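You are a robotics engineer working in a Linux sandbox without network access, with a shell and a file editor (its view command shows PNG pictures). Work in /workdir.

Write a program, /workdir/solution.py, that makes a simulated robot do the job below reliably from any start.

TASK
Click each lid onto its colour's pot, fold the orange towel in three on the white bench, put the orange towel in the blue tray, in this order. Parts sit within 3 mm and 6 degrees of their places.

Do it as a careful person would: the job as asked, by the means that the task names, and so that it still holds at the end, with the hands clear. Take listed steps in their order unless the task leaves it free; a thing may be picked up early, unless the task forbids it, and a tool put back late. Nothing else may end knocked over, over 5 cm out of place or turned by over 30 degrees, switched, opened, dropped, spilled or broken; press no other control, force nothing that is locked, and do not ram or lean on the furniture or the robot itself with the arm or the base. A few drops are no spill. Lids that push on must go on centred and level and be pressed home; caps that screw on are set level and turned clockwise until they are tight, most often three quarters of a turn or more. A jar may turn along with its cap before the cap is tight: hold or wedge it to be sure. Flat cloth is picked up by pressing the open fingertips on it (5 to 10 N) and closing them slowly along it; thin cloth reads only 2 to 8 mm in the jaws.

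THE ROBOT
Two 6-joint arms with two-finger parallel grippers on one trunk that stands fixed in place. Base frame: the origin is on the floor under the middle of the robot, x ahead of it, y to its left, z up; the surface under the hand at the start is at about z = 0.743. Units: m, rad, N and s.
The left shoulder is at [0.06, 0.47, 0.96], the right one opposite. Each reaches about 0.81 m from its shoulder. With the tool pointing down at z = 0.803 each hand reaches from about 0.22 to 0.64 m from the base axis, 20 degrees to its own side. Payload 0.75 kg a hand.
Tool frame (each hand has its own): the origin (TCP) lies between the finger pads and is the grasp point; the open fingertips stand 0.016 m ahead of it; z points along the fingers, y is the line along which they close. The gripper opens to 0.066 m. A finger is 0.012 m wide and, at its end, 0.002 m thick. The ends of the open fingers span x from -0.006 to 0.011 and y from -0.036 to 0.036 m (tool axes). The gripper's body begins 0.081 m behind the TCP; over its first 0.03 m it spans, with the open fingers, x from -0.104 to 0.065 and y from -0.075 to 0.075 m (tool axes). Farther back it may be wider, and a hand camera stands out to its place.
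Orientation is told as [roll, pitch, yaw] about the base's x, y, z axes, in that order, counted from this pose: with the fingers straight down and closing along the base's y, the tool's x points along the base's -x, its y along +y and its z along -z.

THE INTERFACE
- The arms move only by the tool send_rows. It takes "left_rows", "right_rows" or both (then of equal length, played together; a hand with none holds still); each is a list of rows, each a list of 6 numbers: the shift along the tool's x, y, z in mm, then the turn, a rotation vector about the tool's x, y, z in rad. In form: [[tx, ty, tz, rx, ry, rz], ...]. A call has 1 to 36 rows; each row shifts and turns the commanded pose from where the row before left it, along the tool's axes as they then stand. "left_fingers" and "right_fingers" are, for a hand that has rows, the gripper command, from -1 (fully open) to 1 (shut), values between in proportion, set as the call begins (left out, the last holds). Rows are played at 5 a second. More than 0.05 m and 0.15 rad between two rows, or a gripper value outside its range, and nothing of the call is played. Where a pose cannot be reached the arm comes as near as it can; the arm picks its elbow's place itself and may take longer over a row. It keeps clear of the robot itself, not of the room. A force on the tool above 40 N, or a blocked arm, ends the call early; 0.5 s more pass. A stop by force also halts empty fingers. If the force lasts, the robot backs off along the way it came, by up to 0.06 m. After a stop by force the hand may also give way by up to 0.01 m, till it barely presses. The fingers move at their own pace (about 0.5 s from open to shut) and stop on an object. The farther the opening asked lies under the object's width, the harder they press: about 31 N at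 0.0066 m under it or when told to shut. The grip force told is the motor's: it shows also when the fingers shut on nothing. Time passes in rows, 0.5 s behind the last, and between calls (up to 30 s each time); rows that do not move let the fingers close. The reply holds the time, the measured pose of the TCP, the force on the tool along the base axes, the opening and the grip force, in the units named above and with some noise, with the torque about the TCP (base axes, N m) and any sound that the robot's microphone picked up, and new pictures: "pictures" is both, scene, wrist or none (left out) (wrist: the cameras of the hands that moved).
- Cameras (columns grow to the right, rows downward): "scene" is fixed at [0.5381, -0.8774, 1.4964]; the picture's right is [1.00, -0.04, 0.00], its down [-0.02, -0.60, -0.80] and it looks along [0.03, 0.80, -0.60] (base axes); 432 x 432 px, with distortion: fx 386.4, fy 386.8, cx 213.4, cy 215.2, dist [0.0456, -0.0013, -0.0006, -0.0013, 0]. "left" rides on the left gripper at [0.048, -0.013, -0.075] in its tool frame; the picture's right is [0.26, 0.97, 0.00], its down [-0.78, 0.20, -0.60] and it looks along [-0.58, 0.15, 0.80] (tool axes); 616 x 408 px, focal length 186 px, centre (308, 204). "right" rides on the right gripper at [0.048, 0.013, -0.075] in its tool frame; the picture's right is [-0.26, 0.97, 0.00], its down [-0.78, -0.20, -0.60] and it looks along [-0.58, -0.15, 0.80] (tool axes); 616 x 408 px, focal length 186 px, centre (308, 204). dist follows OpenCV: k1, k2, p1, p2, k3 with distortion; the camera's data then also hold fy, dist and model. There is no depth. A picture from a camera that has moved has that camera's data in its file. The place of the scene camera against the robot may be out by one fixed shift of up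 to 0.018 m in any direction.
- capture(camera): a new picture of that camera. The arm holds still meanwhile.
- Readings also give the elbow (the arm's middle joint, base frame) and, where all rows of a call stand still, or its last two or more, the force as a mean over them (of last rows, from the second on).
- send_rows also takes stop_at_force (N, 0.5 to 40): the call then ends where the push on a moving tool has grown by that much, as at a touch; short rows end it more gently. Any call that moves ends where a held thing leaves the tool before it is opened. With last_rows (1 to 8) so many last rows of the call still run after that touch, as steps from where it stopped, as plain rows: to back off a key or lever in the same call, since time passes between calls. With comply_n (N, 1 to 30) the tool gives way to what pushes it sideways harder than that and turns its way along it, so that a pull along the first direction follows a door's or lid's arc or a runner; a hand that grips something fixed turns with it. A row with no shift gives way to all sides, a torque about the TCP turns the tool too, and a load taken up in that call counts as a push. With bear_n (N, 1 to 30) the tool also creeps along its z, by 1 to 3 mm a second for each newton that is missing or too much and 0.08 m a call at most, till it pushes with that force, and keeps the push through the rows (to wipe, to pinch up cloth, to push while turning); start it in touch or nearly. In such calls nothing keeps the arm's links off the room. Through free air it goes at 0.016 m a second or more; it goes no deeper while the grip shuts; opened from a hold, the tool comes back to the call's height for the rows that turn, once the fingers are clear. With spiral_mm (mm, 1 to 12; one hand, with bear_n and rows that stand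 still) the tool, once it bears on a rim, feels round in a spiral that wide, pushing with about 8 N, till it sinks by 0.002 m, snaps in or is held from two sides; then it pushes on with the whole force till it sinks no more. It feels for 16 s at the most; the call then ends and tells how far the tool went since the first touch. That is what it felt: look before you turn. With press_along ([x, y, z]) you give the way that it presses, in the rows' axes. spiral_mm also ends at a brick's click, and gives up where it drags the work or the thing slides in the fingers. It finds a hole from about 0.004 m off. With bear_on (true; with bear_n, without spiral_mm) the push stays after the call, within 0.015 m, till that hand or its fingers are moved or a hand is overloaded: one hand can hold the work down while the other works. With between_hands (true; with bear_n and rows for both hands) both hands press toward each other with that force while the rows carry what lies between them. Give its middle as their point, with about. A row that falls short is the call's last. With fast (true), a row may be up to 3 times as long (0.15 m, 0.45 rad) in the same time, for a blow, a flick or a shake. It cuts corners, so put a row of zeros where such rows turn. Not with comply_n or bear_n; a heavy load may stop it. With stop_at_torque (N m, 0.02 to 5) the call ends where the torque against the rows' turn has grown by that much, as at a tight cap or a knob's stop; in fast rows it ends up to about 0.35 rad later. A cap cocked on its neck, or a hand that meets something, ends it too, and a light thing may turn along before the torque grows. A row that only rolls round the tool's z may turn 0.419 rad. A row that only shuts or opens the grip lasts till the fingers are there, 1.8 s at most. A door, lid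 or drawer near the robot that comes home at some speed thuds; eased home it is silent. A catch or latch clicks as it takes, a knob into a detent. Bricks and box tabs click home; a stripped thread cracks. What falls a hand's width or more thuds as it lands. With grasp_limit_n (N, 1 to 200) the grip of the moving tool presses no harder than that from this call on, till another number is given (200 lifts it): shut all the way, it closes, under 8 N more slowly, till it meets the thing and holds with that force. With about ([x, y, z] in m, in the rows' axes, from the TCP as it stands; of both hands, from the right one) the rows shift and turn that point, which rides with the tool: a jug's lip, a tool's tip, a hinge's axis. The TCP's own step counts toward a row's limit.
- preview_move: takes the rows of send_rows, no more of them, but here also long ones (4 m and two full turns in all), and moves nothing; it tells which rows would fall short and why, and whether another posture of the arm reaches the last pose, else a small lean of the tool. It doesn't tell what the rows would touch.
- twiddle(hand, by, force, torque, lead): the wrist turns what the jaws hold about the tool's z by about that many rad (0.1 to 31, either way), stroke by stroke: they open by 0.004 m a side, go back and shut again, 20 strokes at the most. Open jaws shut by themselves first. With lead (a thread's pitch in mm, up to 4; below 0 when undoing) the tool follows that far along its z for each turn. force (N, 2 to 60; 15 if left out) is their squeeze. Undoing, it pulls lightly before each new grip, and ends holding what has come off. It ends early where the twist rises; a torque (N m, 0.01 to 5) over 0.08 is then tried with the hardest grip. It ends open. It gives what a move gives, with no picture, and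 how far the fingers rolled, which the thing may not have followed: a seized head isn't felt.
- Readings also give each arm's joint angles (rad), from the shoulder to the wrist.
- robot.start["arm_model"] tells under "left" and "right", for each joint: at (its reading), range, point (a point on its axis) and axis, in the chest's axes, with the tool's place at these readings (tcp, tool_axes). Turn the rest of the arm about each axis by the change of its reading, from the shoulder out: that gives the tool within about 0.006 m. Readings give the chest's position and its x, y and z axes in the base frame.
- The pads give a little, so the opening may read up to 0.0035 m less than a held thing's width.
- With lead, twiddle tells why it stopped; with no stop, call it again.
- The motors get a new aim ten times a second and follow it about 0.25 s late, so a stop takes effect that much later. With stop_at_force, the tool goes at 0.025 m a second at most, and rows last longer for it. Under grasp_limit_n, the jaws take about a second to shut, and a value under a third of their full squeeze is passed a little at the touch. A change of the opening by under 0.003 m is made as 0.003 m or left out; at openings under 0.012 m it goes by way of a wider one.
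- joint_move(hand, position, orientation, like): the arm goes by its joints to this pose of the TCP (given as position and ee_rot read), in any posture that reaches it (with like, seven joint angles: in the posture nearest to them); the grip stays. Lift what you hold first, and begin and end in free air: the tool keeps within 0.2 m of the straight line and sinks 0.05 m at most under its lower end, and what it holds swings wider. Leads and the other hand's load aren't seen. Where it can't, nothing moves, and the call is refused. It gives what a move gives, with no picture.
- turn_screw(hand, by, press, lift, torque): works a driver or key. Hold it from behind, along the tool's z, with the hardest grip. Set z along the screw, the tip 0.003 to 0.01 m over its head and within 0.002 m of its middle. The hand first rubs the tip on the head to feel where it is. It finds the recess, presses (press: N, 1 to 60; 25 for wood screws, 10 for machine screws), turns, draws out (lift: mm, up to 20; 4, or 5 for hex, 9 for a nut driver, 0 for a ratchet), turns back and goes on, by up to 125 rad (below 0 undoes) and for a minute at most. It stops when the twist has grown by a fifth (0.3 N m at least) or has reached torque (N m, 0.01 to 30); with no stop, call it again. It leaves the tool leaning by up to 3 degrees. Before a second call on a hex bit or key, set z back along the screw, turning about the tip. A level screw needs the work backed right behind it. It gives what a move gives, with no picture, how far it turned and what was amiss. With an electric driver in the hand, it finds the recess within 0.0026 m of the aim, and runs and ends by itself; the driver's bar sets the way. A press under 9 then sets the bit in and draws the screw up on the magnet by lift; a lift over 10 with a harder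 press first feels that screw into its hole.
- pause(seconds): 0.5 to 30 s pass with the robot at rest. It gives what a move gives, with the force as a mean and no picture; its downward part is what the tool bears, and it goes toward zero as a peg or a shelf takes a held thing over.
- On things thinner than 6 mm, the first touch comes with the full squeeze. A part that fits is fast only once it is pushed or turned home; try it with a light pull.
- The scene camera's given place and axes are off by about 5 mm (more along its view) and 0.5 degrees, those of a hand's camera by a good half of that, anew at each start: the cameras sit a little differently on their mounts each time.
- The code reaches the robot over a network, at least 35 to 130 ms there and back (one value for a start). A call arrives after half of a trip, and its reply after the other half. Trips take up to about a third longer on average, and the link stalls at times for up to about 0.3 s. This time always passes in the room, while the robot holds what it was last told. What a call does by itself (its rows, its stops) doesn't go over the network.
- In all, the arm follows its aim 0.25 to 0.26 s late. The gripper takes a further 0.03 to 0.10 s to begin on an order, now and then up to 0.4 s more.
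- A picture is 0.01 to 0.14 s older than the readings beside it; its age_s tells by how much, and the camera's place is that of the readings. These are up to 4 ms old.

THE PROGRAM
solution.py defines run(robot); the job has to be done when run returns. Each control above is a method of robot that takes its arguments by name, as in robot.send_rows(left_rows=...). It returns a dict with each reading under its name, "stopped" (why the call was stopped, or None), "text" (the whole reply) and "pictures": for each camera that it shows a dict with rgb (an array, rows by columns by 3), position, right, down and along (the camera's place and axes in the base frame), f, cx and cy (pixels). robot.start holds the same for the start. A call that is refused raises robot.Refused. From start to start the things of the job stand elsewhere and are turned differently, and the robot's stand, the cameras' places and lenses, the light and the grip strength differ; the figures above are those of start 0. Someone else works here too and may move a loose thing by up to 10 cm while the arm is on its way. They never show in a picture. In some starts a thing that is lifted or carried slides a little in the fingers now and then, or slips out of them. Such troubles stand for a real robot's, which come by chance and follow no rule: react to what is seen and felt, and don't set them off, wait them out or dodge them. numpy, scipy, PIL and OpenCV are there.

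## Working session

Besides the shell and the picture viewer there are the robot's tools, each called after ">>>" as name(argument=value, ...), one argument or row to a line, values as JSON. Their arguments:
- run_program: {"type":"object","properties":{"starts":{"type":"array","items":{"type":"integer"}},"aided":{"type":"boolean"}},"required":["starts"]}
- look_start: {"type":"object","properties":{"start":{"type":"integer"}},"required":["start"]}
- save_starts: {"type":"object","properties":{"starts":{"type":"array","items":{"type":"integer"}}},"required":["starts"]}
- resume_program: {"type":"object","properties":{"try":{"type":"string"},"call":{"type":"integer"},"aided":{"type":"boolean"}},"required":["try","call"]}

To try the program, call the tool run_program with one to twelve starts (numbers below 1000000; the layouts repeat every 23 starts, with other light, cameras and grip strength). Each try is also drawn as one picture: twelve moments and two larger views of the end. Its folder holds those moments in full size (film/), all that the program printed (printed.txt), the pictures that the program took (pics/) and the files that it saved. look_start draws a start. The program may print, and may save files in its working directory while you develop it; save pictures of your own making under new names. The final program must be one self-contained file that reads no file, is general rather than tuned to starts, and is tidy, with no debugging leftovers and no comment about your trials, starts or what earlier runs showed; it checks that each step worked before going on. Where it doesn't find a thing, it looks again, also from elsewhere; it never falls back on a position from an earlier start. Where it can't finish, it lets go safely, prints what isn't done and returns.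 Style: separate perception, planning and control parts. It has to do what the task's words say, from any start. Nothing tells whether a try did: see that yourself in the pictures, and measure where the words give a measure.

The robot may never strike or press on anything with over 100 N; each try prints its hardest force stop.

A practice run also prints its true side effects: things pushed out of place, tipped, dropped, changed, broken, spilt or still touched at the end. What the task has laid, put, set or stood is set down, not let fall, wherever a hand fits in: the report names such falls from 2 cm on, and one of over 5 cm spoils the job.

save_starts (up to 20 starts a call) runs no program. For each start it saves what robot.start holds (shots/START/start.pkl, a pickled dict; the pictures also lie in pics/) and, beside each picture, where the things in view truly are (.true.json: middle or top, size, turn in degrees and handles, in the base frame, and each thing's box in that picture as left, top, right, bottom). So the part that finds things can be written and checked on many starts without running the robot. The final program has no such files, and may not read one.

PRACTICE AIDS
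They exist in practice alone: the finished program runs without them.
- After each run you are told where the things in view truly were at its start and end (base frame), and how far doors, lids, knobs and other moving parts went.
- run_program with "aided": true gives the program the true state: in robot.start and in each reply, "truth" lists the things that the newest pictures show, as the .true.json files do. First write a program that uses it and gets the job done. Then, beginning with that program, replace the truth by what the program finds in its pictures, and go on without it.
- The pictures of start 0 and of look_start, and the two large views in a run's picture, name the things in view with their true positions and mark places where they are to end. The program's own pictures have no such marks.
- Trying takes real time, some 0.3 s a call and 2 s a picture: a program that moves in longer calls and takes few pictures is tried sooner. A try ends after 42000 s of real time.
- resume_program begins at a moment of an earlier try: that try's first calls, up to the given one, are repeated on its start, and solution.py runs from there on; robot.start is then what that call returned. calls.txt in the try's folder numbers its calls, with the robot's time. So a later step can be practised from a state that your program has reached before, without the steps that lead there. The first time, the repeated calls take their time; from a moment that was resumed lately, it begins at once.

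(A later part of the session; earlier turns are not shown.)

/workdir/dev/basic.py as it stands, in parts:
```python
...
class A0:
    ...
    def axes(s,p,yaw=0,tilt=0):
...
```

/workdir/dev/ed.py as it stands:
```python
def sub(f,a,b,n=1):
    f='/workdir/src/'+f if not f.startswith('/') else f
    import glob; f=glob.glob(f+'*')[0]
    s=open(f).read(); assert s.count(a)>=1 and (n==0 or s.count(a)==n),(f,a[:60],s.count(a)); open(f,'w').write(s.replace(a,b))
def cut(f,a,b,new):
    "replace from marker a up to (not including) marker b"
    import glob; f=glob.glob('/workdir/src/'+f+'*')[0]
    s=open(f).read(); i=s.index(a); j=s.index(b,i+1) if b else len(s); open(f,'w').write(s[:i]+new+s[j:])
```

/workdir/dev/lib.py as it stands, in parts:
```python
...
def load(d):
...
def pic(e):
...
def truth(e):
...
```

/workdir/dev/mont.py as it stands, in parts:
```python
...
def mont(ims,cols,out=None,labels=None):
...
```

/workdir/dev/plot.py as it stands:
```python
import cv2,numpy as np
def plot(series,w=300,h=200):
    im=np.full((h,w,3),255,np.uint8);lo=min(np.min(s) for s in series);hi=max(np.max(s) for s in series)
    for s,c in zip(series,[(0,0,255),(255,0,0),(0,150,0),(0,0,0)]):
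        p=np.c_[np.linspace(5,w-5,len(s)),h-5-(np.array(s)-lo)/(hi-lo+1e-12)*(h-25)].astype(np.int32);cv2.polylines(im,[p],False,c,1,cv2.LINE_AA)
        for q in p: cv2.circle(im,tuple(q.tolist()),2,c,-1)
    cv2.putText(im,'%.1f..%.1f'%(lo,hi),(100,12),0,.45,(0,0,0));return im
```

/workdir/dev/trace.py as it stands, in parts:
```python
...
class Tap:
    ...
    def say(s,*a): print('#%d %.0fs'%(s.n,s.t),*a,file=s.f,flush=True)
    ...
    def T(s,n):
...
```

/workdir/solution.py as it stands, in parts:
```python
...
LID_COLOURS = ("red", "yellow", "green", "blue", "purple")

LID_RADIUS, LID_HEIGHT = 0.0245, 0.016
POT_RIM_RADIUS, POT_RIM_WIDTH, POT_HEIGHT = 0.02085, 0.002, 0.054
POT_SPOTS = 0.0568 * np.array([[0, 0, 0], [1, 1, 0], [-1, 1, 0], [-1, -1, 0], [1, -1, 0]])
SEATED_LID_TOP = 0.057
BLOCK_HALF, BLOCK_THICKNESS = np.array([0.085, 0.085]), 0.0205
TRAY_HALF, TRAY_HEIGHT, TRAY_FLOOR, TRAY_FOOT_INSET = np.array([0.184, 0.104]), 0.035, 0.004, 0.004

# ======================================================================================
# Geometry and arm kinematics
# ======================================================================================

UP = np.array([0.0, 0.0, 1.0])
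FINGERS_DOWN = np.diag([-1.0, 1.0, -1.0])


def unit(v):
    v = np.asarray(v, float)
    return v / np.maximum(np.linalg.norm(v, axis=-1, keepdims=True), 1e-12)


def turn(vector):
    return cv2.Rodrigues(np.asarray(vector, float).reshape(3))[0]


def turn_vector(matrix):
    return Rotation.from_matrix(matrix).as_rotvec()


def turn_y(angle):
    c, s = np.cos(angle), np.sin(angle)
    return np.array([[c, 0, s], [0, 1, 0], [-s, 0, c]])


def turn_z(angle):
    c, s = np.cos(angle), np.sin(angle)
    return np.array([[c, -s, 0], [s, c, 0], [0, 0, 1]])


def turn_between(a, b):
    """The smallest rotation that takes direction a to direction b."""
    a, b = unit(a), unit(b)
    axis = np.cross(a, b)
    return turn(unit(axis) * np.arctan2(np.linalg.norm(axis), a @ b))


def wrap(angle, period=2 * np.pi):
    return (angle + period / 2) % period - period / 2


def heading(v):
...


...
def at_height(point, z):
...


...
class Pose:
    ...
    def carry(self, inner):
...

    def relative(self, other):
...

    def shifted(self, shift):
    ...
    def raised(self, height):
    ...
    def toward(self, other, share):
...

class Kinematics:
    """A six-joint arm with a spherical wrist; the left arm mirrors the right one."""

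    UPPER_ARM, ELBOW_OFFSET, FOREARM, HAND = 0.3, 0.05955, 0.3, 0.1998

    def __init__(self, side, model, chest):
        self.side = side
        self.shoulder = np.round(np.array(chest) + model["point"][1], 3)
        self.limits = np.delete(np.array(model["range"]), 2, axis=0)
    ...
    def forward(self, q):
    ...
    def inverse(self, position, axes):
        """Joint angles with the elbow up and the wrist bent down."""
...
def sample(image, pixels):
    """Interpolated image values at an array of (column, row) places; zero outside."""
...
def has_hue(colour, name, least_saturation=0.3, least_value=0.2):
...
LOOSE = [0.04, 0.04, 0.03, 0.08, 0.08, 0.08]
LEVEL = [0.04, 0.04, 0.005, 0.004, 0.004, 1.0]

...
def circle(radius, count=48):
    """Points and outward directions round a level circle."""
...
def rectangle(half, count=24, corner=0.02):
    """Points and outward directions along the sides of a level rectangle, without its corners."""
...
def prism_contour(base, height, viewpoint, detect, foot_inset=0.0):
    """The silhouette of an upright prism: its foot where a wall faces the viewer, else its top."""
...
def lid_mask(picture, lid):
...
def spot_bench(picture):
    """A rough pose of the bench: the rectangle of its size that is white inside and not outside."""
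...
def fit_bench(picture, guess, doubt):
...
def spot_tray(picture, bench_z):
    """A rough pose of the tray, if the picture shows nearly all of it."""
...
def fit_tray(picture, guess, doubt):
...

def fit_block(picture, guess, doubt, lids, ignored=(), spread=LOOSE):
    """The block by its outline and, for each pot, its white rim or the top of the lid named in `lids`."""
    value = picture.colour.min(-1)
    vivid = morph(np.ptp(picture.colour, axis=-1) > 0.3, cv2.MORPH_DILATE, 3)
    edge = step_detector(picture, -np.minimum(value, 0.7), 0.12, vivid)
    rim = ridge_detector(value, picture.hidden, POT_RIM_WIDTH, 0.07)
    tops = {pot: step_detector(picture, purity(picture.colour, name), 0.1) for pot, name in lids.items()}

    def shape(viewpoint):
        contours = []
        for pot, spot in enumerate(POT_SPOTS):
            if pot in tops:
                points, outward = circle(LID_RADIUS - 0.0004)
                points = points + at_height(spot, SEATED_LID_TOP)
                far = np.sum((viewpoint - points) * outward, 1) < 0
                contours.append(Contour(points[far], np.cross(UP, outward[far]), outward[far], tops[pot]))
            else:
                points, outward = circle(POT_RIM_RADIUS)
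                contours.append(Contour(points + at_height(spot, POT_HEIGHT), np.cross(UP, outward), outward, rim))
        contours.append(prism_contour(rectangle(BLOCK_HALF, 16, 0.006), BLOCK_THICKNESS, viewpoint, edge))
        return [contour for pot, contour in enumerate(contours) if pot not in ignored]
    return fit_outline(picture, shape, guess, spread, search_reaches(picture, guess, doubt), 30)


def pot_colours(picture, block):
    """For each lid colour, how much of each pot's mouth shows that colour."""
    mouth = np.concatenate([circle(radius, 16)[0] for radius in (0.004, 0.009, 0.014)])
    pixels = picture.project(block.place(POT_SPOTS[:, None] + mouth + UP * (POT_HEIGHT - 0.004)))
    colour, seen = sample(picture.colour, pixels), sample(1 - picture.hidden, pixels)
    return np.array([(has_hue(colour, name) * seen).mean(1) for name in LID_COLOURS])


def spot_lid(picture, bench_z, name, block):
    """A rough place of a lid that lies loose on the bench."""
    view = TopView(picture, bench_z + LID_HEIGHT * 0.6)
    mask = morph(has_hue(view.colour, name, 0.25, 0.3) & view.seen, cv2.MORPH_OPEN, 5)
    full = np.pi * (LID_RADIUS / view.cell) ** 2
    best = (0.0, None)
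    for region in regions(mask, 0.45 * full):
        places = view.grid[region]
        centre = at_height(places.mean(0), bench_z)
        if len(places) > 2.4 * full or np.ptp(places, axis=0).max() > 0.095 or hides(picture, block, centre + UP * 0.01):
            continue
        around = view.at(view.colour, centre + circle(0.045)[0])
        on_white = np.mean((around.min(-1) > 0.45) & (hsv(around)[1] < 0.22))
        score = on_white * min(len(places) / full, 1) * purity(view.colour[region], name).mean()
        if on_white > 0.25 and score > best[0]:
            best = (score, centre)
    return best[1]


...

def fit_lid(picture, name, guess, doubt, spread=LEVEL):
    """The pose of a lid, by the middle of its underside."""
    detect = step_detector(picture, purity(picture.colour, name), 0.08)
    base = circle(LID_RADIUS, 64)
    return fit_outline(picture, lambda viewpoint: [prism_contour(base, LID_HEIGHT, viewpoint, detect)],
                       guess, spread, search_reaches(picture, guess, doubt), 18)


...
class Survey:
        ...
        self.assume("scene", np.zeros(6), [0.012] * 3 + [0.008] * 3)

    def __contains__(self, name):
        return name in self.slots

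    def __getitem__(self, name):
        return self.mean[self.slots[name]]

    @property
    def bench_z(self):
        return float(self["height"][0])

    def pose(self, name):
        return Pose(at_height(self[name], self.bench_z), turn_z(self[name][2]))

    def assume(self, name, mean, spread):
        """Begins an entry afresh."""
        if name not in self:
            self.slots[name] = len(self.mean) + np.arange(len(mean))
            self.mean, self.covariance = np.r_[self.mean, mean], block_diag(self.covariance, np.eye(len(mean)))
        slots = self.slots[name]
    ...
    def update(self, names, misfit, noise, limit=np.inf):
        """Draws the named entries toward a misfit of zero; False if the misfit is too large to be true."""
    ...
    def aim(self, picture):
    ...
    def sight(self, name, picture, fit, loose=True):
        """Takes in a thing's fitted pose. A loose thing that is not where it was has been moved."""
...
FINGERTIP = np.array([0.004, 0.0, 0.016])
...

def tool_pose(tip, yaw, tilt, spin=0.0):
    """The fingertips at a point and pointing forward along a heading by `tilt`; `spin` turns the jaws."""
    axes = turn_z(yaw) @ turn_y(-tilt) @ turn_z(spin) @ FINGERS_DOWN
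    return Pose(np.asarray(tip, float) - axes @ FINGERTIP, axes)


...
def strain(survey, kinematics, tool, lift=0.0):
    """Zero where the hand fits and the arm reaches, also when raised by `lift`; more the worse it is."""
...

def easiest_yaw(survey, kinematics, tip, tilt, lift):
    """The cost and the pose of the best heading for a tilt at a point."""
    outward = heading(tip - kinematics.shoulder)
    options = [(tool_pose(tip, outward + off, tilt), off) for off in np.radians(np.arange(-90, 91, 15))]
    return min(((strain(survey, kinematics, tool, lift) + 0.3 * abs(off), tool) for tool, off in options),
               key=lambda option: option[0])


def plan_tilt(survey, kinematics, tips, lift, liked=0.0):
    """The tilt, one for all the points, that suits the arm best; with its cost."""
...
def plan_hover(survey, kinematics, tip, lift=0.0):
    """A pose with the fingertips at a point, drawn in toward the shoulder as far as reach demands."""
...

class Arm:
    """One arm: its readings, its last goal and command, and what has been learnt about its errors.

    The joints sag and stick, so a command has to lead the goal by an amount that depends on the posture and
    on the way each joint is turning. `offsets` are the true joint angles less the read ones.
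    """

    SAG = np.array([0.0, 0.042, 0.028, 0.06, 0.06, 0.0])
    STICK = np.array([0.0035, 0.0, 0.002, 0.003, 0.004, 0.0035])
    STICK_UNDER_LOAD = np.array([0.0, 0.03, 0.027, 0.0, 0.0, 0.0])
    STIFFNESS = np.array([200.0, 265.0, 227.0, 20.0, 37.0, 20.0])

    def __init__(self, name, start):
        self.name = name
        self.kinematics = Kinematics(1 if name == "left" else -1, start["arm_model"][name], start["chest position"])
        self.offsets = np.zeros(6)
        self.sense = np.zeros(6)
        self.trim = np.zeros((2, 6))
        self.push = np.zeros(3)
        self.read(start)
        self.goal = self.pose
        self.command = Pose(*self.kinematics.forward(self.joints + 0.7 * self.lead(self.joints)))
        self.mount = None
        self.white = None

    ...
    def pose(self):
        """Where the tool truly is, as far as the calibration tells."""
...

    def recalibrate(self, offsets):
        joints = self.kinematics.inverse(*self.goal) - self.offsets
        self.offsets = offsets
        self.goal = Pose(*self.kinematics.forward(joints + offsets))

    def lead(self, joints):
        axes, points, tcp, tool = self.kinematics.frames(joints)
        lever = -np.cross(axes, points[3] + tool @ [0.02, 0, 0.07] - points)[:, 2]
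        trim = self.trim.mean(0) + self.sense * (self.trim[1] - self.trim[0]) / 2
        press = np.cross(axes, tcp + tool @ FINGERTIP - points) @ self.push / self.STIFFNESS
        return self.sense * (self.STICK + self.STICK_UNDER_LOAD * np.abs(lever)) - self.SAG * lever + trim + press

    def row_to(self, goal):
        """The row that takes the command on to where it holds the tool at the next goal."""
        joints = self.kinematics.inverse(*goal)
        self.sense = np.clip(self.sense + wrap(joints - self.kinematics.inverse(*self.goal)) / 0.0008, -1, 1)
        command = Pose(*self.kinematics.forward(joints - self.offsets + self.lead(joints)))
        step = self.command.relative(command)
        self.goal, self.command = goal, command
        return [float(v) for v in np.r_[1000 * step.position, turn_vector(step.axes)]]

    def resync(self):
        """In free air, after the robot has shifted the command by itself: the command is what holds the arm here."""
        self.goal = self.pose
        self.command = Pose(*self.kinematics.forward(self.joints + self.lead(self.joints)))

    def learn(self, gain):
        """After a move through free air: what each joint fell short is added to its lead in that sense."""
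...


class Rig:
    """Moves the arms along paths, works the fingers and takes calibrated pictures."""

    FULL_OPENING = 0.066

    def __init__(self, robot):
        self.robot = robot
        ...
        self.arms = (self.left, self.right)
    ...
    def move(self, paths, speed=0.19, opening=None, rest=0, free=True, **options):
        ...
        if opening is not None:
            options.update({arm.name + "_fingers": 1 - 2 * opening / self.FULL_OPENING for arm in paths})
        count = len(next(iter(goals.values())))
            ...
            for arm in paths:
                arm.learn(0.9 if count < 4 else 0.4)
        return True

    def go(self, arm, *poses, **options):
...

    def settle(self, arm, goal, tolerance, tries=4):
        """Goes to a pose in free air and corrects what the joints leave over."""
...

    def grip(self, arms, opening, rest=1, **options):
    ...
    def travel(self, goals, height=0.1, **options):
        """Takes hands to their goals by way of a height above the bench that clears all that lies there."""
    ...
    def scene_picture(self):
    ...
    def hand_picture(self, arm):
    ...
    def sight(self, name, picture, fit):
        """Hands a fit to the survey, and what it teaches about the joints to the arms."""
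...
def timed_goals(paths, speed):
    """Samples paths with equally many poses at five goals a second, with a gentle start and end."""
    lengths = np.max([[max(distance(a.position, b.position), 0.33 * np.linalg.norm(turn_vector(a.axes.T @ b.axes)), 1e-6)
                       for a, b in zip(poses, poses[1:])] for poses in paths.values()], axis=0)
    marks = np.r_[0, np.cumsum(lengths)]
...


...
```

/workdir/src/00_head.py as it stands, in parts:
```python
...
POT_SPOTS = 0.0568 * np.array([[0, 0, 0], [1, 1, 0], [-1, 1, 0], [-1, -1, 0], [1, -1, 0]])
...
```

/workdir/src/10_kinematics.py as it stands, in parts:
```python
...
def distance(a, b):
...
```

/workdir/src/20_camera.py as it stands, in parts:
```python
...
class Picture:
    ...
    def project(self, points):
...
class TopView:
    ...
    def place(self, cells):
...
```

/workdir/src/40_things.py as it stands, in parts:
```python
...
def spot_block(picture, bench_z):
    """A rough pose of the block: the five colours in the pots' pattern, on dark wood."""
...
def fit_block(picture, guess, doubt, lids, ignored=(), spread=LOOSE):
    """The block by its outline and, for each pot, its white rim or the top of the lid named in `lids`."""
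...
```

View /workdir/view/a.jpg

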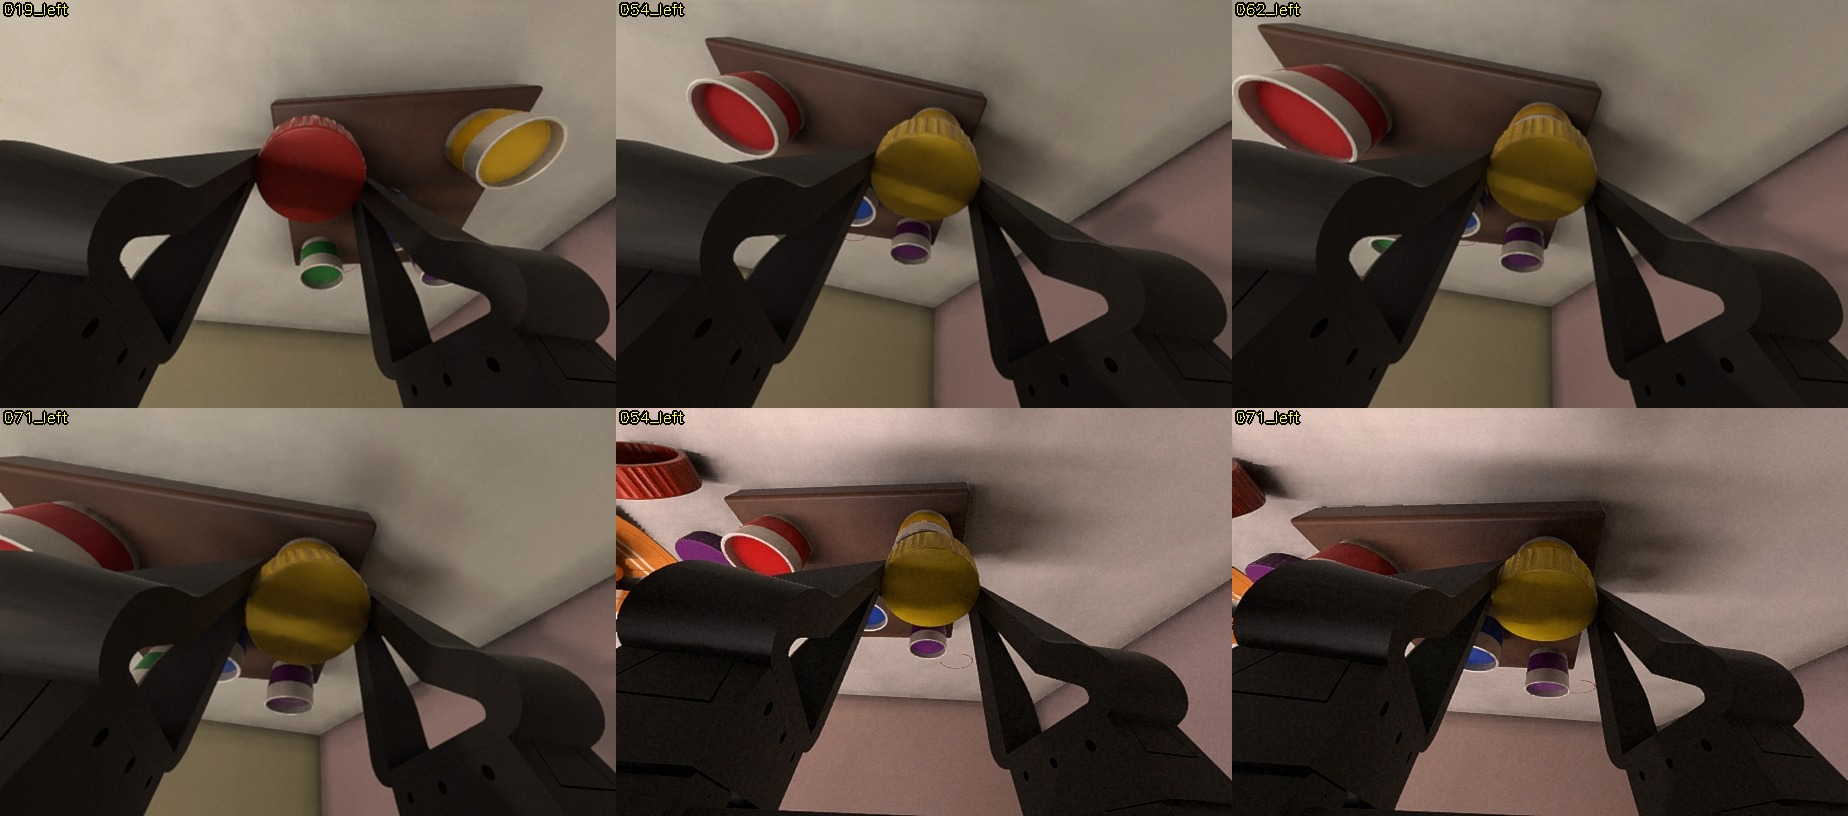

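```bash
cd /workdir/dev && rm ../view/a.jpg; python - <<'EOF'
from lib import *
from plot import plot
D=load('/workdir/runs/010_start0');ims=[]
for k in range(2):
    qc=np.array([e['qc'] for e in D if e['k']==k]);q=np.array([e['q'] for e in D if e['k']==k])
    for j in range(6): ims.append(plot([(qc[:,j]-qc[0,j])*1000,(q[:,j]-qc[0,j])*1000],300,260))
mont(ims,6,'/workdir/view/a.jpg')
EOF
```

```text
(no output)
```

View /workdir/view/a.jpg

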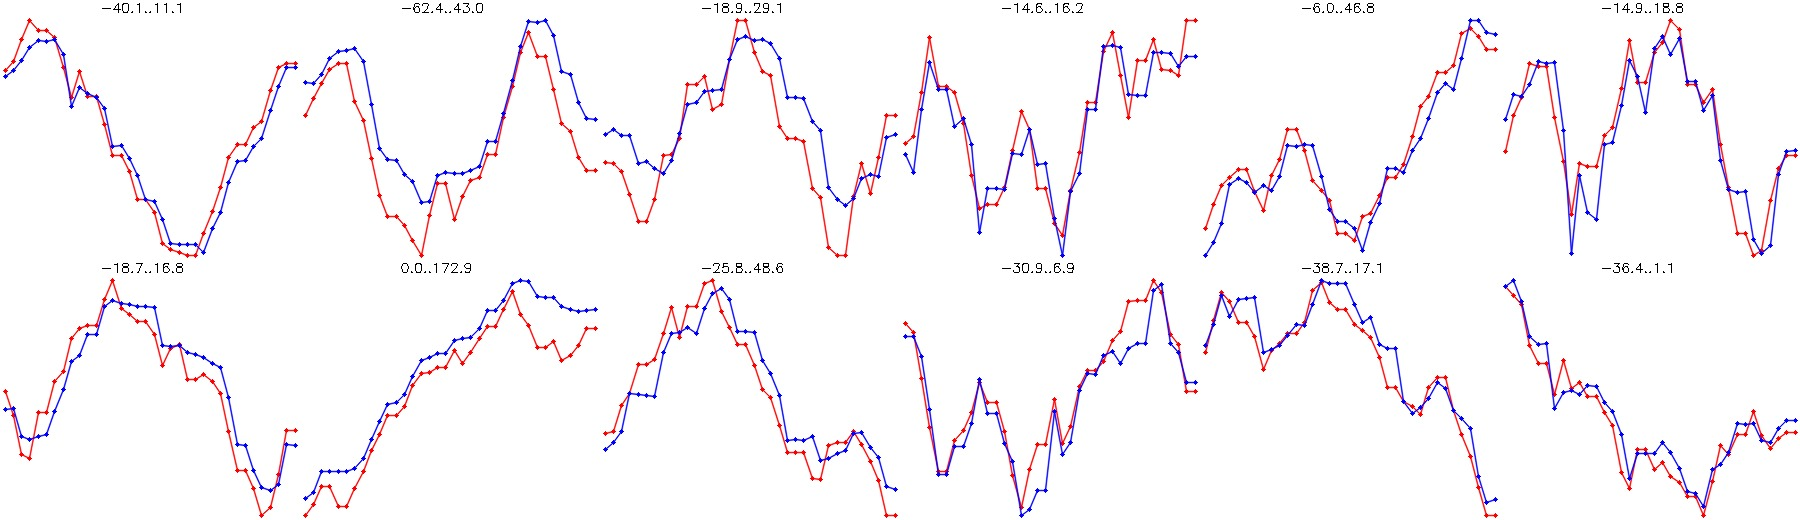

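```bash
cd /workdir/dev && cat > t_cal3.py <<'EOF'
from lib import *
import lib
E=[]
for d in sorted(glob.glob('/workdir/runs/00[79]*')):
    for e in load(d):
        if e['kind']=='pic' and e['cam']=='left':
            P=pic(e);T=truth(e);t=T.get('paint pot block')
            if not t: continue
            z=t['foot_top_z'][0]
            if distance(t['centre'],P.position)<.26 and e['n']<(44 if '007' in d else 8): E.append((P,spot_block(P,z),z))
lib.POT_SPOTS=np.sign(POT_SPOTS)*.055
mc=match_contour;log=[]
def spy(P,c,f,r):
    ed,no,fo=mc(P,c,f,r)
    if r<2.6: ms=np.sum((ed-P.project(f.place(c.points)))*no,1)[fo];log.append((np.median(ms) if len(ms) else 0,np.median(abs(ms)) if len(ms) else 0))
    return ed,no,fo
lib.match_contour=spy
for rr,th in [(.0202,.014),(.0202,.016),(.0202,.017),(.0202,.018),(.02,.016),(.0204,.016)]:
    lib.POT_RIM_RADIUS=rr;lib.BLOCK_THICKNESS=th;o=[];log.clear()
    for P,b,z in E:
        f=fit_block(P,b,.012,{});o.append(np.r_[f.support,(f.position[2]-z)*1000])
    m=np.array(log).reshape(-1,6,2);print(rr,th,np.mean(o,0).round(1),'bias',m[...,0].mean(0).round(2),'abs',m[...,1].mean(0).round(2))
EOF
python t_cal3.py
```

```text
Traceback (most recent call last):
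  File "/workdir/dev/t_cal3.py", line 21, in <module>
    f=fit_block(P,b,.012,{});o.append(np.r_[f.support,(f.position[2]-z)*1000])
                                            ^^^^^^^^^
AttributeError: 'NoneType' object has no attribute 'support'
```

```bash
cd /workdir/dev && sed -i 's/;o.append(np.r_\[f.support,(f.position\[2\]-z)\*1000\])/;f and o.append(np.r_[f.support,(f.position[2]-z)*1000])/; s/print(rr,th,/print(rr,th,len(o),/' t_cal3.py && python t_cal3.py
```

```text
0.0202 0.014 10 [47.6 19.3 21.8 24.9 16.  17.  -0.4] bias [-0.12  0.35  0.08  0.06  0.07  0.87] abs [0.14 0.39 0.15 0.14 0.19 0.87]
0.0202 0.016 11 [47.6 19.1 19.9 23.8 15.7 27.2 -0.2] bias [-0.14  0.33  0.06  0.04  0.2   0.5 ] abs [0.16 0.35 0.12 0.12 0.22 0.51]
0.0202 0.017 11 [47.6 19.1 19.9 23.8 15.9 27.3 -0.4] bias [-0.1   0.27  0.03  0.01  0.13  0.14] abs [0.12 0.29 0.1  0.12 0.16 0.18]
0.0202 0.018 11 [47.6 19.5 20.1 23.7 16.3 26.9 -0.6] bias [-0.04  0.14 -0.01 -0.05  0.   -0.2 ] abs [0.1  0.2  0.12 0.16 0.15 0.23]
0.02 0.016 11 [47.6 18.8 19.9 23.6 15.8 26.9 -0.2] bias [0.09 0.6  0.34 0.22 0.43 0.4 ] abs [0.14 0.6  0.34 0.25 0.43 0.41]
0.0204 0.016 11 [47.4 19.2 19.9 23.6 15.6 27.3 -0.2] bias [-0.43  0.15 -0.11 -0.15  0.07  0.44] abs [0.43 0.24 0.15 0.17 0.15 0.45]
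```

```bash
cd /workdir/dev && python - <<'EOF'
from ed import *
sub('00','0.02085, 0.002','0.02025, 0.002');sub('00','POT_SPOTS = 0.0568 ','POT_SPOTS = 0.055 ');sub('00','0.085]), 0.0205','0.085]), 0.0175')
sub('00','LID_RADIUS, LID_HEIGHT = 0.0245','LID_RADIUS, LID_HEIGHT = 0.0243')
sub('60','self.trim = np.zeros((2, 6))','self.trim = np.zeros(6)')
sub('60','''        trim = self.trim.mean(0) + self.sense * (self.trim[1] - self.trim[0]) / 2
''','''        stick = self.sense * (self.STICK + self.STICK_UNDER_LOAD * np.abs(lever))
''')
sub('60','return self.sense * (self.STICK + self.STICK_UNDER_LOAD * np.abs(lever)) - self.SAG * lever + trim + press','return stick - self.SAG * lever + press + self.trim')
sub('60','[0.0035, 0.0, 0.002, 0.003, 0.004, 0.0035]','[0.003, 0.0, 0.002, 0.002, 0.003, 0.002]')
cut('60','        command = Pose(*self.kinematics.forward(joints - self','    def resync','''        wanted = Pose(*self.kinematics.forward(joints - self.offsets + self.lead(joints)))
        command = self.command.toward(wanted, min(1.0, LONGEST_ROW / span(self.command, wanted)))
        step = self.command.relative(command)
        self.goal, self.command = goal, command
        return [float(v) for v in np.r_[1000 * step.position, turn_vector(step.axes)]]

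''')
cut('60','    def learn','class Rig','''    def learn(self):
        """After a move through free air: a part of what each joint fell short is added to its lead."""
        short = np.clip(wrap(self.kinematics.inverse(*self.goal) - self.offsets - self.joints), -0.012, 0.012)
        self.trim = np.clip(0.9 * self.trim + 0.45 * short, -0.015, 0.015)


''')
sub('60','class Arm:','LONGEST_ROW = 0.049\nFULL_OPENING = 0.066\n\n\nclass Arm:')
sub('60','    FULL_OPENING = 0.066\n\n','');sub('60','self.FULL_OPENING','FULL_OPENING')
sub('60','arm.learn(0.9 if count < 4 else 0.4)','arm.learn()')
sub('60','''[[max(distance(a.position, b.position), 0.33 * np.linalg.norm(turn_vector(a.axes.T @ b.axes)), 1e-6)
                       for a, b in zip(poses, poses[1:])] for poses''','''[[span(a, b) for a, b in zip(poses, poses[1:])] for poses''')
sub('10','class Kinematics','''def span(a, b):
    """The length of the move between two poses; a turn counts as the shift that takes as long."""
    return max(distance(a.position, b.position), 0.333 * np.linalg.norm(turn_vector(a.axes.T @ b.axes)), 1e-6)


class Kinematics''')
sub('60','''    def recalibrate''','''    @property
    def tip(self):
        return self.pose.place(FINGERTIP)

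    def recalibrate''')
sub('60','def settle(self, arm, goal, tolerance, tries=4):','def settle(self, arm, goal, tolerance=0.0015, tries=4):')
sub('55','''def easiest_yaw(survey, kinematics, tip, tilt, lift):''','''def easiest_yaw(survey, kinematics, tip, tilt, lift, hindrance=lambda tool: 0.0):''')
sub('55','''    return min(((strain(survey, kinematics, tool, lift) + 0.3 * abs(off), tool) for tool, off in options),
               key=lambda option: option[0])''','''    return cheapest((strain(survey, kinematics, tool, lift) + 0.3 * abs(off) + hindrance(tool), tool)
                    for tool, off in options)''')
sub('55','def tool_pose','''def cheapest(options):
    """Of pairs of cost and choice, the one that costs least."""
    return min(options, key=lambda option: option[0], default=(np.inf, None))


def tool_pose''')
cut('40','def pot_colours','def spot_lid','''def pot_colours(picture, block):
    """For each lid colour, how much of each pot's mouth shows that colour."""
    mouth = np.concatenate([circle(radius, 16)[0] for radius in (0.004, 0.009, 0.014)])
    pixels = picture.project(block.place(POT_SPOTS[:, None] + mouth + UP * (POT_HEIGHT - 0.003)))
    colour, seen = sample(picture.colour, pixels), sample(1 - picture.hidden, pixels)
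    return np.array([(has_hue(colour, name) * seen).mean(1) for name in LID_COLOURS])


def assign_pots(picture, block):
    """Which pot has which colour, if at least four of them show theirs."""
    shares, names = pot_colours(picture, block), range(len(LID_COLOURS))
    pots = max(itertools.permutations(names), key=lambda order: shares[names, order].sum())
    return dict(zip(LID_COLOURS, pots)) if np.sum(shares[names, pots] > 0.3) >= 4 else None


''')
open('/workdir/src/65_lookout.py','w').write('''# ======================================================================================
# Control: looking about
# ======================================================================================

class Unfinished(Exception):
    """A step of the job can't be done."""


class Lookout:
    """Takes the cameras to where they are needed and keeps the survey up to date."""

    def __init__(self, rig):
        self.rig, self.survey = rig, rig.survey

    def begin(self):
        """Finds the bench, and by its edges the errors of all three cameras."""
        for arm in (None, self.rig.right, self.rig.left):
            self.look(arm, doubt=0.07 if arm else 0.04)
        if "bench" not in self.survey:
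            raise Unfinished("the white bench was not found")

    def look(self, arm=None, doubt=0.025):
        picture = self.rig.hand_picture(arm) if arm else self.rig.scene_picture()
        guess = self.survey.pose("bench") if "bench" in self.survey else spot_bench(picture)
        self.rig.sight("bench", picture, guess and fit_bench(picture, guess, doubt))
        return picture

    def look_from(self, arm, place, height):
        """A picture with the hand's camera about above a place."""
        tip = at_height(place, self.survey.bench_z + height)
        self.rig.travel({arm: plan_hover(self.survey, arm.kinematics, tip)})
        return self.look(arm)

    def pictures(self, arm):
        """Pictures for a search: from the hand where it is, from the scene camera, then from elsewhere."""
        yield self.look(arm)
        yield self.look()
        for ahead, aside in ((0.3, -0.05), (0.5, -0.05), (0.45, -0.3), (0.4, 0.25)):
            place = arm.kinematics.shoulder + [ahead, aside * arm.kinematics.side, 0]
            yield self.look_from(arm, place, 0.22)
        yield self.look()

    def find_tray(self):
        arm = self.rig.right
        for picture in self.pictures(arm):
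            guess = spot_tray(picture, self.survey.bench_z)
            if self.rig.sight("tray", picture, guess and fit_tray(picture, guess, 0.03)):
                picture = self.look_from(arm, self.survey.pose("tray").place([-0.12, -0.03, 0]), 0.2)
                self.rig.sight("tray", picture, fit_tray(picture, self.survey.pose("tray"), 0.03))
                return
        raise Unfinished("the blue tray was not found")


''')
open('/workdir/src/70_lids.py','w').write('''# ======================================================================================
# Control: the lids
# ======================================================================================

class LidJob:
    """Clicks each lid onto the pot of its colour.

    A lid fits more closely than the arm can aim. So it is hooked on: tipped with its near side low, slid
    forward till that side meets the pot, which centres it, and then levelled and pushed down.
    """

    GRIP_HEIGHT = 0.0045
    HOOK = ((-0.005, 0.01, 0.2), (-0.005, -0.0015, 0.2), (0.002, -0.003, 0.15), (0.002, -0.005, 0.0), (0.0, -0.009, 0.0))

    def __init__(self, lookout):
        self.lookout, self.rig, self.survey, self.arm = lookout, lookout.rig, lookout.survey, lookout.rig.left
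        self.pots, self.places = {}, {}
        self.on, self.clicked = set(), set()

    def run(self):
        self.find_block()
        for _ in range(4):
            for name in LID_COLOURS:
                if name not in self.clicked:
                    self.cap(name)
        self.rig.travel({self.arm: self.arm.goal.raised(0.06)}, opening=FULL_OPENING)

    def cap(self, name):
        if name not in self.on and self.pick(name) and not self.put_on(name) and self.holding():
            self.put_back(name)
        if name in self.on and name not in self.clicked:
            self.press(name)

    def holding(self):
        return 0.04 < self.arm.opening < 0.056

    def rim(self, name, block=None):
        return (block or self.survey.pose("block")).place(at_height(POT_SPOTS[self.pots[name]], POT_HEIGHT))

    def note_lids(self, picture):
        """Remembers where the picture shows loose lids."""
        block = self.survey.pose("block") if "block" in self.survey else spot_block(picture, self.survey.bench_z)
        places = {name: spot_lid(picture, self.survey.bench_z, name, block) for name in set(LID_COLOURS) - self.on}
        self.places.update({name: place for name, place in places.items() if place is not None})

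    def find_block(self):
        for picture in self.lookout.pictures(self.arm):
            self.note_lids(picture)
            guess = spot_block(picture, self.survey.bench_z)
            if guess and self.identify_block(self.lookout.look_from(self.arm, guess.position, 0.15)):
                return
        raise Unfinished("the pots were not found")

    def identify_block(self, picture):
        guess = spot_block(picture, self.survey.bench_z)
        pots = guess and assign_pots(picture, guess)
        fit = pots and fit_block(picture, guess, 0.012, {pots[name]: name for name in self.on})
        if fit:
            self.pots = pots
            self.rig.sight("block", picture, fit)
        return bool(fit)

    def track_block(self, picture):
        """The block in a close picture, if it still stands about where it stood."""
        lids = {self.pots[name]: name for name in self.on}
        fit = fit_block(picture, self.survey.pose("block"), 0.01, lids, LEVEL)
        return self.rig.sight("block", picture, fit)

    def find_lid(self, name):
        if name not in self.places:
            for picture in self.lookout.pictures(self.arm):
                self.note_lids(picture)
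                if name in self.places:
                    break
        return self.places.pop(name, None)

    def pick(self, name):
        arm = self.arm
        for _ in range(4):
            place = self.find_lid(name)
            if place is None:
                return False
            self.tilt = plan_tilt(self.survey, arm.kinematics, [place, self.rim(name)], 0.04, 0.1)[1]
            tool = easiest_yaw(self.survey, arm.kinematics, place, self.tilt, 0.04)[1]
            self.rig.travel({arm: tool.shifted(0.04 * UP - 0.025 * tool.axes[:, 2])}, opening=FULL_OPENING)
            picture = self.lookout.look(arm)
            seen = spot_lid(picture, self.survey.bench_z, name, self.survey.pose("block"))
            lid = seen is not None and fit_lid(picture, name, Pose(seen, np.eye(3)), 0.01)
            if seen is not None:
                self.places[name] = seen
            if not lid or distance(seen, place) > 0.035:
                continue
            tool = easiest_yaw(self.survey, arm.kinematics, lid.position + UP * self.GRIP_HEIGHT, self.tilt, 0.04,
                               lambda option: 0.6 * cloth_under_fingers(picture, option))[1]
            self.rig.go(arm, tool.raised(0.045), tool.raised(0.018))
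            self.rig.settle(arm, tool.raised(0.015), 0.002, 2)
            self.rig.go(arm, tool, free=False)
            self.rig.grip([arm], 0.0)
            if self.holding():
                return True
            self.rig.go(arm, tool.raised(0.05), opening=FULL_OPENING)
        return False

    def put_back(self, name):
        tip = self.places[name] + UP * (self.GRIP_HEIGHT + 0.002)
        tool = easiest_yaw(self.survey, self.arm.kinematics, tip, self.tilt, 0.04)[1]
        self.rig.travel({self.arm: tool}, 0.085, free=False)
        self.rig.grip([self.arm], FULL_OPENING)

    def put_on(self, name):
        arm = self.arm
        for _ in range(4):
            tool = easiest_yaw(self.survey, arm.kinematics, self.rim(name), self.tilt, 0.04)[1]
            self.rig.travel({arm: tool.raised(0.025)}, 0.075)
            if not self.holding():
                return False
            picture = self.lookout.look(arm)
            level = turn_z(heading(np.cross(arm.pose.axes[:, 1], UP)))
            lid = fit_lid(picture, name, Pose(arm.tip - UP * self.GRIP_HEIGHT, level), 0.007, IN_HAND)
            if not lid:
                return False
            grasp = lid.relative(arm.pose)
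            picture.hidden = np.maximum(picture.hidden, lid_mask(picture, lid))
            block = self.track_block(picture)
            if not block:
                self.find_block()
            elif self.hook(name, Pose(self.rim(name, block), level), grasp):
                return True
        return False

    def hook(self, name, rim, grasp):
        """Sets the held lid over the rim and lets go of it; False, still holding it, if it doesn't go on."""
        arm = self.arm
        path = [rim.carry(Pose(np.array([ahead, 0, up]), turn_y(-tipped))).carry(grasp) for ahead, up, tipped in self.HOOK]
        self.rig.settle(arm, path[0])
        self.rig.go(arm, *path[1:], speed=0.04, free=False)
        if "snap" not in self.rig.heard:
            if not self.holding() or arm.pose.position[2] > path[-1].position[2] + 0.0045:
                return False
            self.rig.go(arm, arm.pose.raised(path[-1].position[2] - arm.pose.position[2] - 0.008), free=False)
        self.on.add(name)
        if "snap" in self.rig.heard:
            self.clicked.add(name)
        self.rig.go(arm, arm.pose, free=False)
        self.rig.grip([arm], FULL_OPENING)
        self.rig.go(arm, arm.goal.raised(0.04))
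        return True

    def press(self, name):
        """Presses on the lid's middle with the shut fingertips, ever harder, till it clicks."""
        arm = self.arm
        tilt = plan_tilt(self.survey, arm.kinematics, [self.rim(name)], 0.03)[1]
        tool = easiest_yaw(self.survey, arm.kinematics, self.rim(name), tilt, 0.03)[1]
        self.rig.travel({arm: tool.raised(0.03)}, 0.08, opening=0.02)
        top = self.rim(name, self.track_block(self.lookout.look(arm))) + UP * (SEATED_LID_TOP - POT_HEIGHT)
        tool = tool.shifted(top - tool.place(FINGERTIP))
        self.rig.settle(arm, tool.raised(0.012), 0.002, 2)
        self.rig.go(arm, tool, free=False)
        for force in (8, 15, 21, 26, 30, 33):
            if "snap" in self.rig.heard or np.linalg.norm(arm.force) > 35:
                break
            arm.push = -UP * force
            self.rig.go(arm, tool.raised(arm.pose.position[2] - tool.position[2] - 0.0005), free=False, rest=1)
        if "snap" in self.rig.heard:
            self.clicked.add(name)
        arm.push = np.zeros(3)
        self.rig.go(arm, tool.raised(0.04))


''')
sub('40','def fit_block(picture, guess, doubt, lids, ignored=(), spread=LOOSE)','def fit_block(picture, guess, doubt, lids, spread=LOOSE)')
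sub('40','''        contours.append(prism_contour(rectangle(BLOCK_HALF, 16, 0.006), BLOCK_THICKNESS, viewpoint, edge))
        return [contour for pot, contour in enumerate(contours) if pot not in ignored]
''','''        return contours + [prism_contour(rectangle(BLOCK_HALF, 24, 0.006), BLOCK_THICKNESS, viewpoint, edge)]
''')
sub('30','LEVEL = [0.04, 0.04, 0.005, 0.004, 0.004, 1.0]','LEVEL = [0.04, 0.04, 0.004, 0.007, 0.007, 0.1]\nIN_HAND = [0.004, 0.004, 0.004, 0.05, 0.05, 0.001]')
sub('40','def fit_lid','''def cloth_under_fingers(picture, tool):
    """The share of the ground round the open fingertips that the towel covers."""
    spots = np.concatenate([tool.place(FINGERTIP + [0, side * 0.038, 0]) + circle(0.01, 8)[0] for side in (1, -1)])
    return float(has_hue(sample(picture.colour, picture.project(spots)), "orange").mean())


def fit_lid''')
EOF
cat >> trace.py <<'EOF'
def brief(x):
    if isinstance(x,Fit): return 'Fit%s %s %s'%(x.position.round(4),np.degrees(turn_vector(x.axes)).round(1),x.support)
    if isinstance(x,Pose): return 'Pose%s'%x.position.round(3)
    if isinstance(x,Arm): return x.name
    if isinstance(x,Picture): return 'pic:'+str(x.camera)
    if isinstance(x,np.ndarray): return str(x.round(3).tolist()) if x.size<13 else 'arr%s'%(x.shape,)
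    if isinstance(x,(float,np.floating)): return '%.3f'%x
    if isinstance(x,(list,tuple)): return '('+', '.join(map(brief,x[:8]))+')'
    if isinstance(x,dict): return '{'+', '.join(brief(k)+':'+brief(v) for k,v in x.items())+'}'
    if hasattr(x,'__dataclass_fields__'): return type(x).__name__+brief(list(vars(x).values()))
    return str(x)[:40]
def spy(owner,*names,pre=True):
    for n in names:
        f=globals()[n] if owner is None else getattr(owner,n)
        def g(*a,_f=f,_n=n,**k):
            if pre: TAP.say('>',_n,*[brief(x) for x in a[(owner is not None):]])
            r=_f(*a,**k)
            if r is not None or not pre: TAP.say('<',_n,brief(r))
            return r
        if owner is None: globals()[n]=g
        else: setattr(owner,n,g)
EOF
cat > exp6.py <<'EOF'
spy(LidJob,'pick','put_on','hook','press','put_back','find_block');spy(None,'fit_lid','fit_block',pre=False)
_mv=Rig.move
def mv(s,paths,**k):
    r=_mv(s,paths,**k)
    if k.get('free') is False:
        for a in paths: TAP.say('   err',((a.pose.position-a.goal.position)*1000).round(1),'F',a.force.round(),'push',a.push[2],'op',a.opening)
    return r
Rig.move=mv
def run(robot):
    robot=Tap(robot); rig=Rig(robot); lo=Lookout(rig); lo.begin(); lo.find_tray(); j=LidJob(lo); j.run(); print('clicked',len(j.clicked),'on',len(j.on))
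EOF
cd ..; cat src/*.py dev/trace.py dev/exp6.py > solution.py
```

```text
(no output)
```

>>> run_program(
  starts=[0,4,15],
  aided=true,
)

```text
start 0: the program ran to its end; ended at 157 s after 123 calls; force stops 0; side effects: none; picture: runs/011_start0/film.png
truly, at the start (base frame, m): paint pot block middle [0.593, 0.523, 0.77], turned -75.0 degrees; purple pot lid middle [0.416, 0.462, 0.751], turned -50.0 degrees; green pot lid middle [0.327, 0.465, 0.751], turned -26.0 degrees; yellow pot lid middle [0.294, 0.317, 0.751], turned -70.0 degrees; red pot lid middle [0.44, 0.262, 0.751], turned -49.0 degrees; blue pot lid middle [0.326, 0.645, 0.751], turned -100.0 degrees; orange towel middle [0.41, 0.078, 0.764], its own corners [[0.346, 0.13, 0.744], [0.428, 0.164, 0.769], [0.502, 0.103, 0.744], [0.349, -0.019, 0.744]], 22% lying open; white bench top [0.574, 0.157, 0.743], turned -89.0 degrees; blue tray top [0.46, -0.215, 0.747], turned -89.0 degrees; blue tray middle [0.46, -0.215, 0.76], turned -89.0 degrees
truly, at the end (base frame, m): paint pot block middle [0.595, 0.523, 0.77], turned -74.0 degrees; purple pot lid middle [0.633, 0.591, 0.792], turned -36.0 degrees; green pot lid middle [0.663, 0.485, 0.792], turned -29.0 degrees; yellow pot lid middle [0.527, 0.561, 0.792], turned -29.0 degrees; red pot lid middle [0.557, 0.455, 0.792], turned -24.0 degrees; blue pot lid middle [0.595, 0.523, 0.792], turned -127.0 degrees; orange towel middle [0.41, 0.078, 0.764], its own corners [[0.346, 0.13, 0.744], [0.428, 0.164, 0.769], [0.502, 0.103, 0.744], [0.349, -0.019, 0.744]], 22% lying open; white bench top [0.574, 0.157, 0.743], turned -89.0 degrees; blue tray top [0.46, -0.215, 0.747], turned -89.0 degrees; blue tray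 middle [0.46, -0.215, 0.76], turned -89.0 degrees
clicked 5 on 5

start 4: the program crashed; ended at 48 s after 32 calls; force stops 0; side effects: none; picture: runs/011_start4/film.png
truly, at the start (base frame, m): paint pot block middle [0.74, 0.383, 0.768], turned 101.0 degrees; purple pot lid middle [0.364, 0.132, 0.749], turned 177.0 degrees; green pot lid middle [0.468, 0.438, 0.749], turned -175.0 degrees; yellow pot lid middle [0.578, 0.199, 0.749], turned -101.0 degrees; red pot lid middle [0.462, 0.213, 0.749], turned -174.0 degrees; blue pot lid middle [0.475, 0.345, 0.749], turned -57.0 degrees; orange towel middle [0.525, -0.005, 0.761], its own corners [[0.447, 0.044, 0.742], [0.526, 0.08, 0.77], [0.601, 0.005, 0.742], [0.458, -0.093, 0.753]], 25% lying open; white bench top [0.595, 0.03, 0.741], turned -94.0 degrees; blue tray top [0.451, -0.331, 0.745], turned -94.0 degrees; blue tray middle [0.451, -0.331, 0.759], turned -94.0 degrees
truly, at the end (base frame, m): paint pot block middle [0.74, 0.383, 0.768], turned 101.0 degrees; purple pot lid middle [0.364, 0.132, 0.749], turned 177.0 degrees; green pot lid middle [0.468, 0.438, 0.749], turned -175.0 degrees; yellow pot lid middle [0.578, 0.199, 0.749], turned -101.0 degrees; red pot lid middle [0.462, 0.213, 0.749], turned -174.0 degrees; blue pot lid middle [0.475, 0.345, 0.749], turned -57.0 degrees; orange towel middle [0.525, -0.005, 0.761], its own corners [[0.447, 0.044, 0.742], [0.526, 0.08, 0.77], [0.601, 0.005, 0.742], [0.458, -0.093, 0.753]], 25% lying open; white bench top [0.595, 0.03, 0.741], turned -94.0 degrees; blue tray top [0.451, -0.331, 0.745], turned -94.0 degrees; blue tray middle [0.451, -0.331, 0.759], turned -94.0 degrees
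Traceback (most recent call last):
  File "solution.py", line 1241, in run
    robot=Tap(robot); rig=Rig(robot); lo=Lookout(rig); lo.begin(); lo.find_tray(); j=LidJob(lo); j.run(); print('clicked',len(j.clicked),'on',len(j.on))
                                                                                                 ~~~~~^^
  File "solution.py", line 1032, in run
    self.find_block()
    ~~~~~~~~~~~~~~~^^
  File "solution.py", line 1227, in g
    r=_f(*a,**k)
  File "solution.py", line 1063, in find_block
    raise Unfinished("the pots were not found")
<run_path>.Unfinished: the pots were not found

start 15: the program ran to its end; ended at 171 s after 129 calls; force stops 0; side effects: none; picture: runs/011_start15/film.png
truly, at the start (base frame, m): paint pot block middle [0.657, 0.445, 0.762], turned -88.0 degrees; purple pot lid middle [0.557, 0.283, 0.743], turned 43.0 degrees; green pot lid middle [0.521, 0.55, 0.743], turned -170.0 degrees; yellow pot lid middle [0.612, 0.194, 0.743], turned -163.0 degrees; red pot lid middle [0.412, 0.204, 0.743], turned 180.0 degrees; blue pot lid middle [0.369, 0.639, 0.743], turned -126.0 degrees; orange towel middle [0.471, 0.035, 0.754], its own corners [[0.375, 0.087, 0.748], [0.536, 0.104, 0.735], [0.551, 0.035, 0.735], [0.406, -0.088, 0.737]], 28% lying open; white bench top [0.592, 0.067, 0.735], turned -96.0 degrees; blue tray top [0.437, -0.29, 0.739], turned -96.0 degrees; blue tray middle [0.437, -0.29, 0.752], turned -96.0 degrees
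truly, at the end (base frame, m): paint pot block middle [0.66, 0.444, 0.762], turned -87.0 degrees; purple pot lid middle [0.713, 0.502, 0.784], turned 68.0 degrees; green pot lid middle [0.718, 0.392, 0.784], turned -171.0 degrees; yellow pot lid middle [0.603, 0.497, 0.784], turned -136.0 degrees; red pot lid middle [0.608, 0.387, 0.784], turned -153.0 degrees; blue pot lid middle [0.66, 0.444, 0.784], turned -172.0 degrees; orange towel middle [0.471, 0.035, 0.754], its own corners [[0.375, 0.087, 0.748], [0.536, 0.104, 0.735], [0.551, 0.035, 0.735], [0.406, -0.088, 0.737]], 28% lying open; white bench top [0.592, 0.067, 0.735], turned -96.0 degrees; blue tray top [0.437, -0.29, 0.739], turned -96.0 degrees; blue tray middle [0.437, -0.29, 0.752], turned -96.0 degrees
clicked 5 on 5
```

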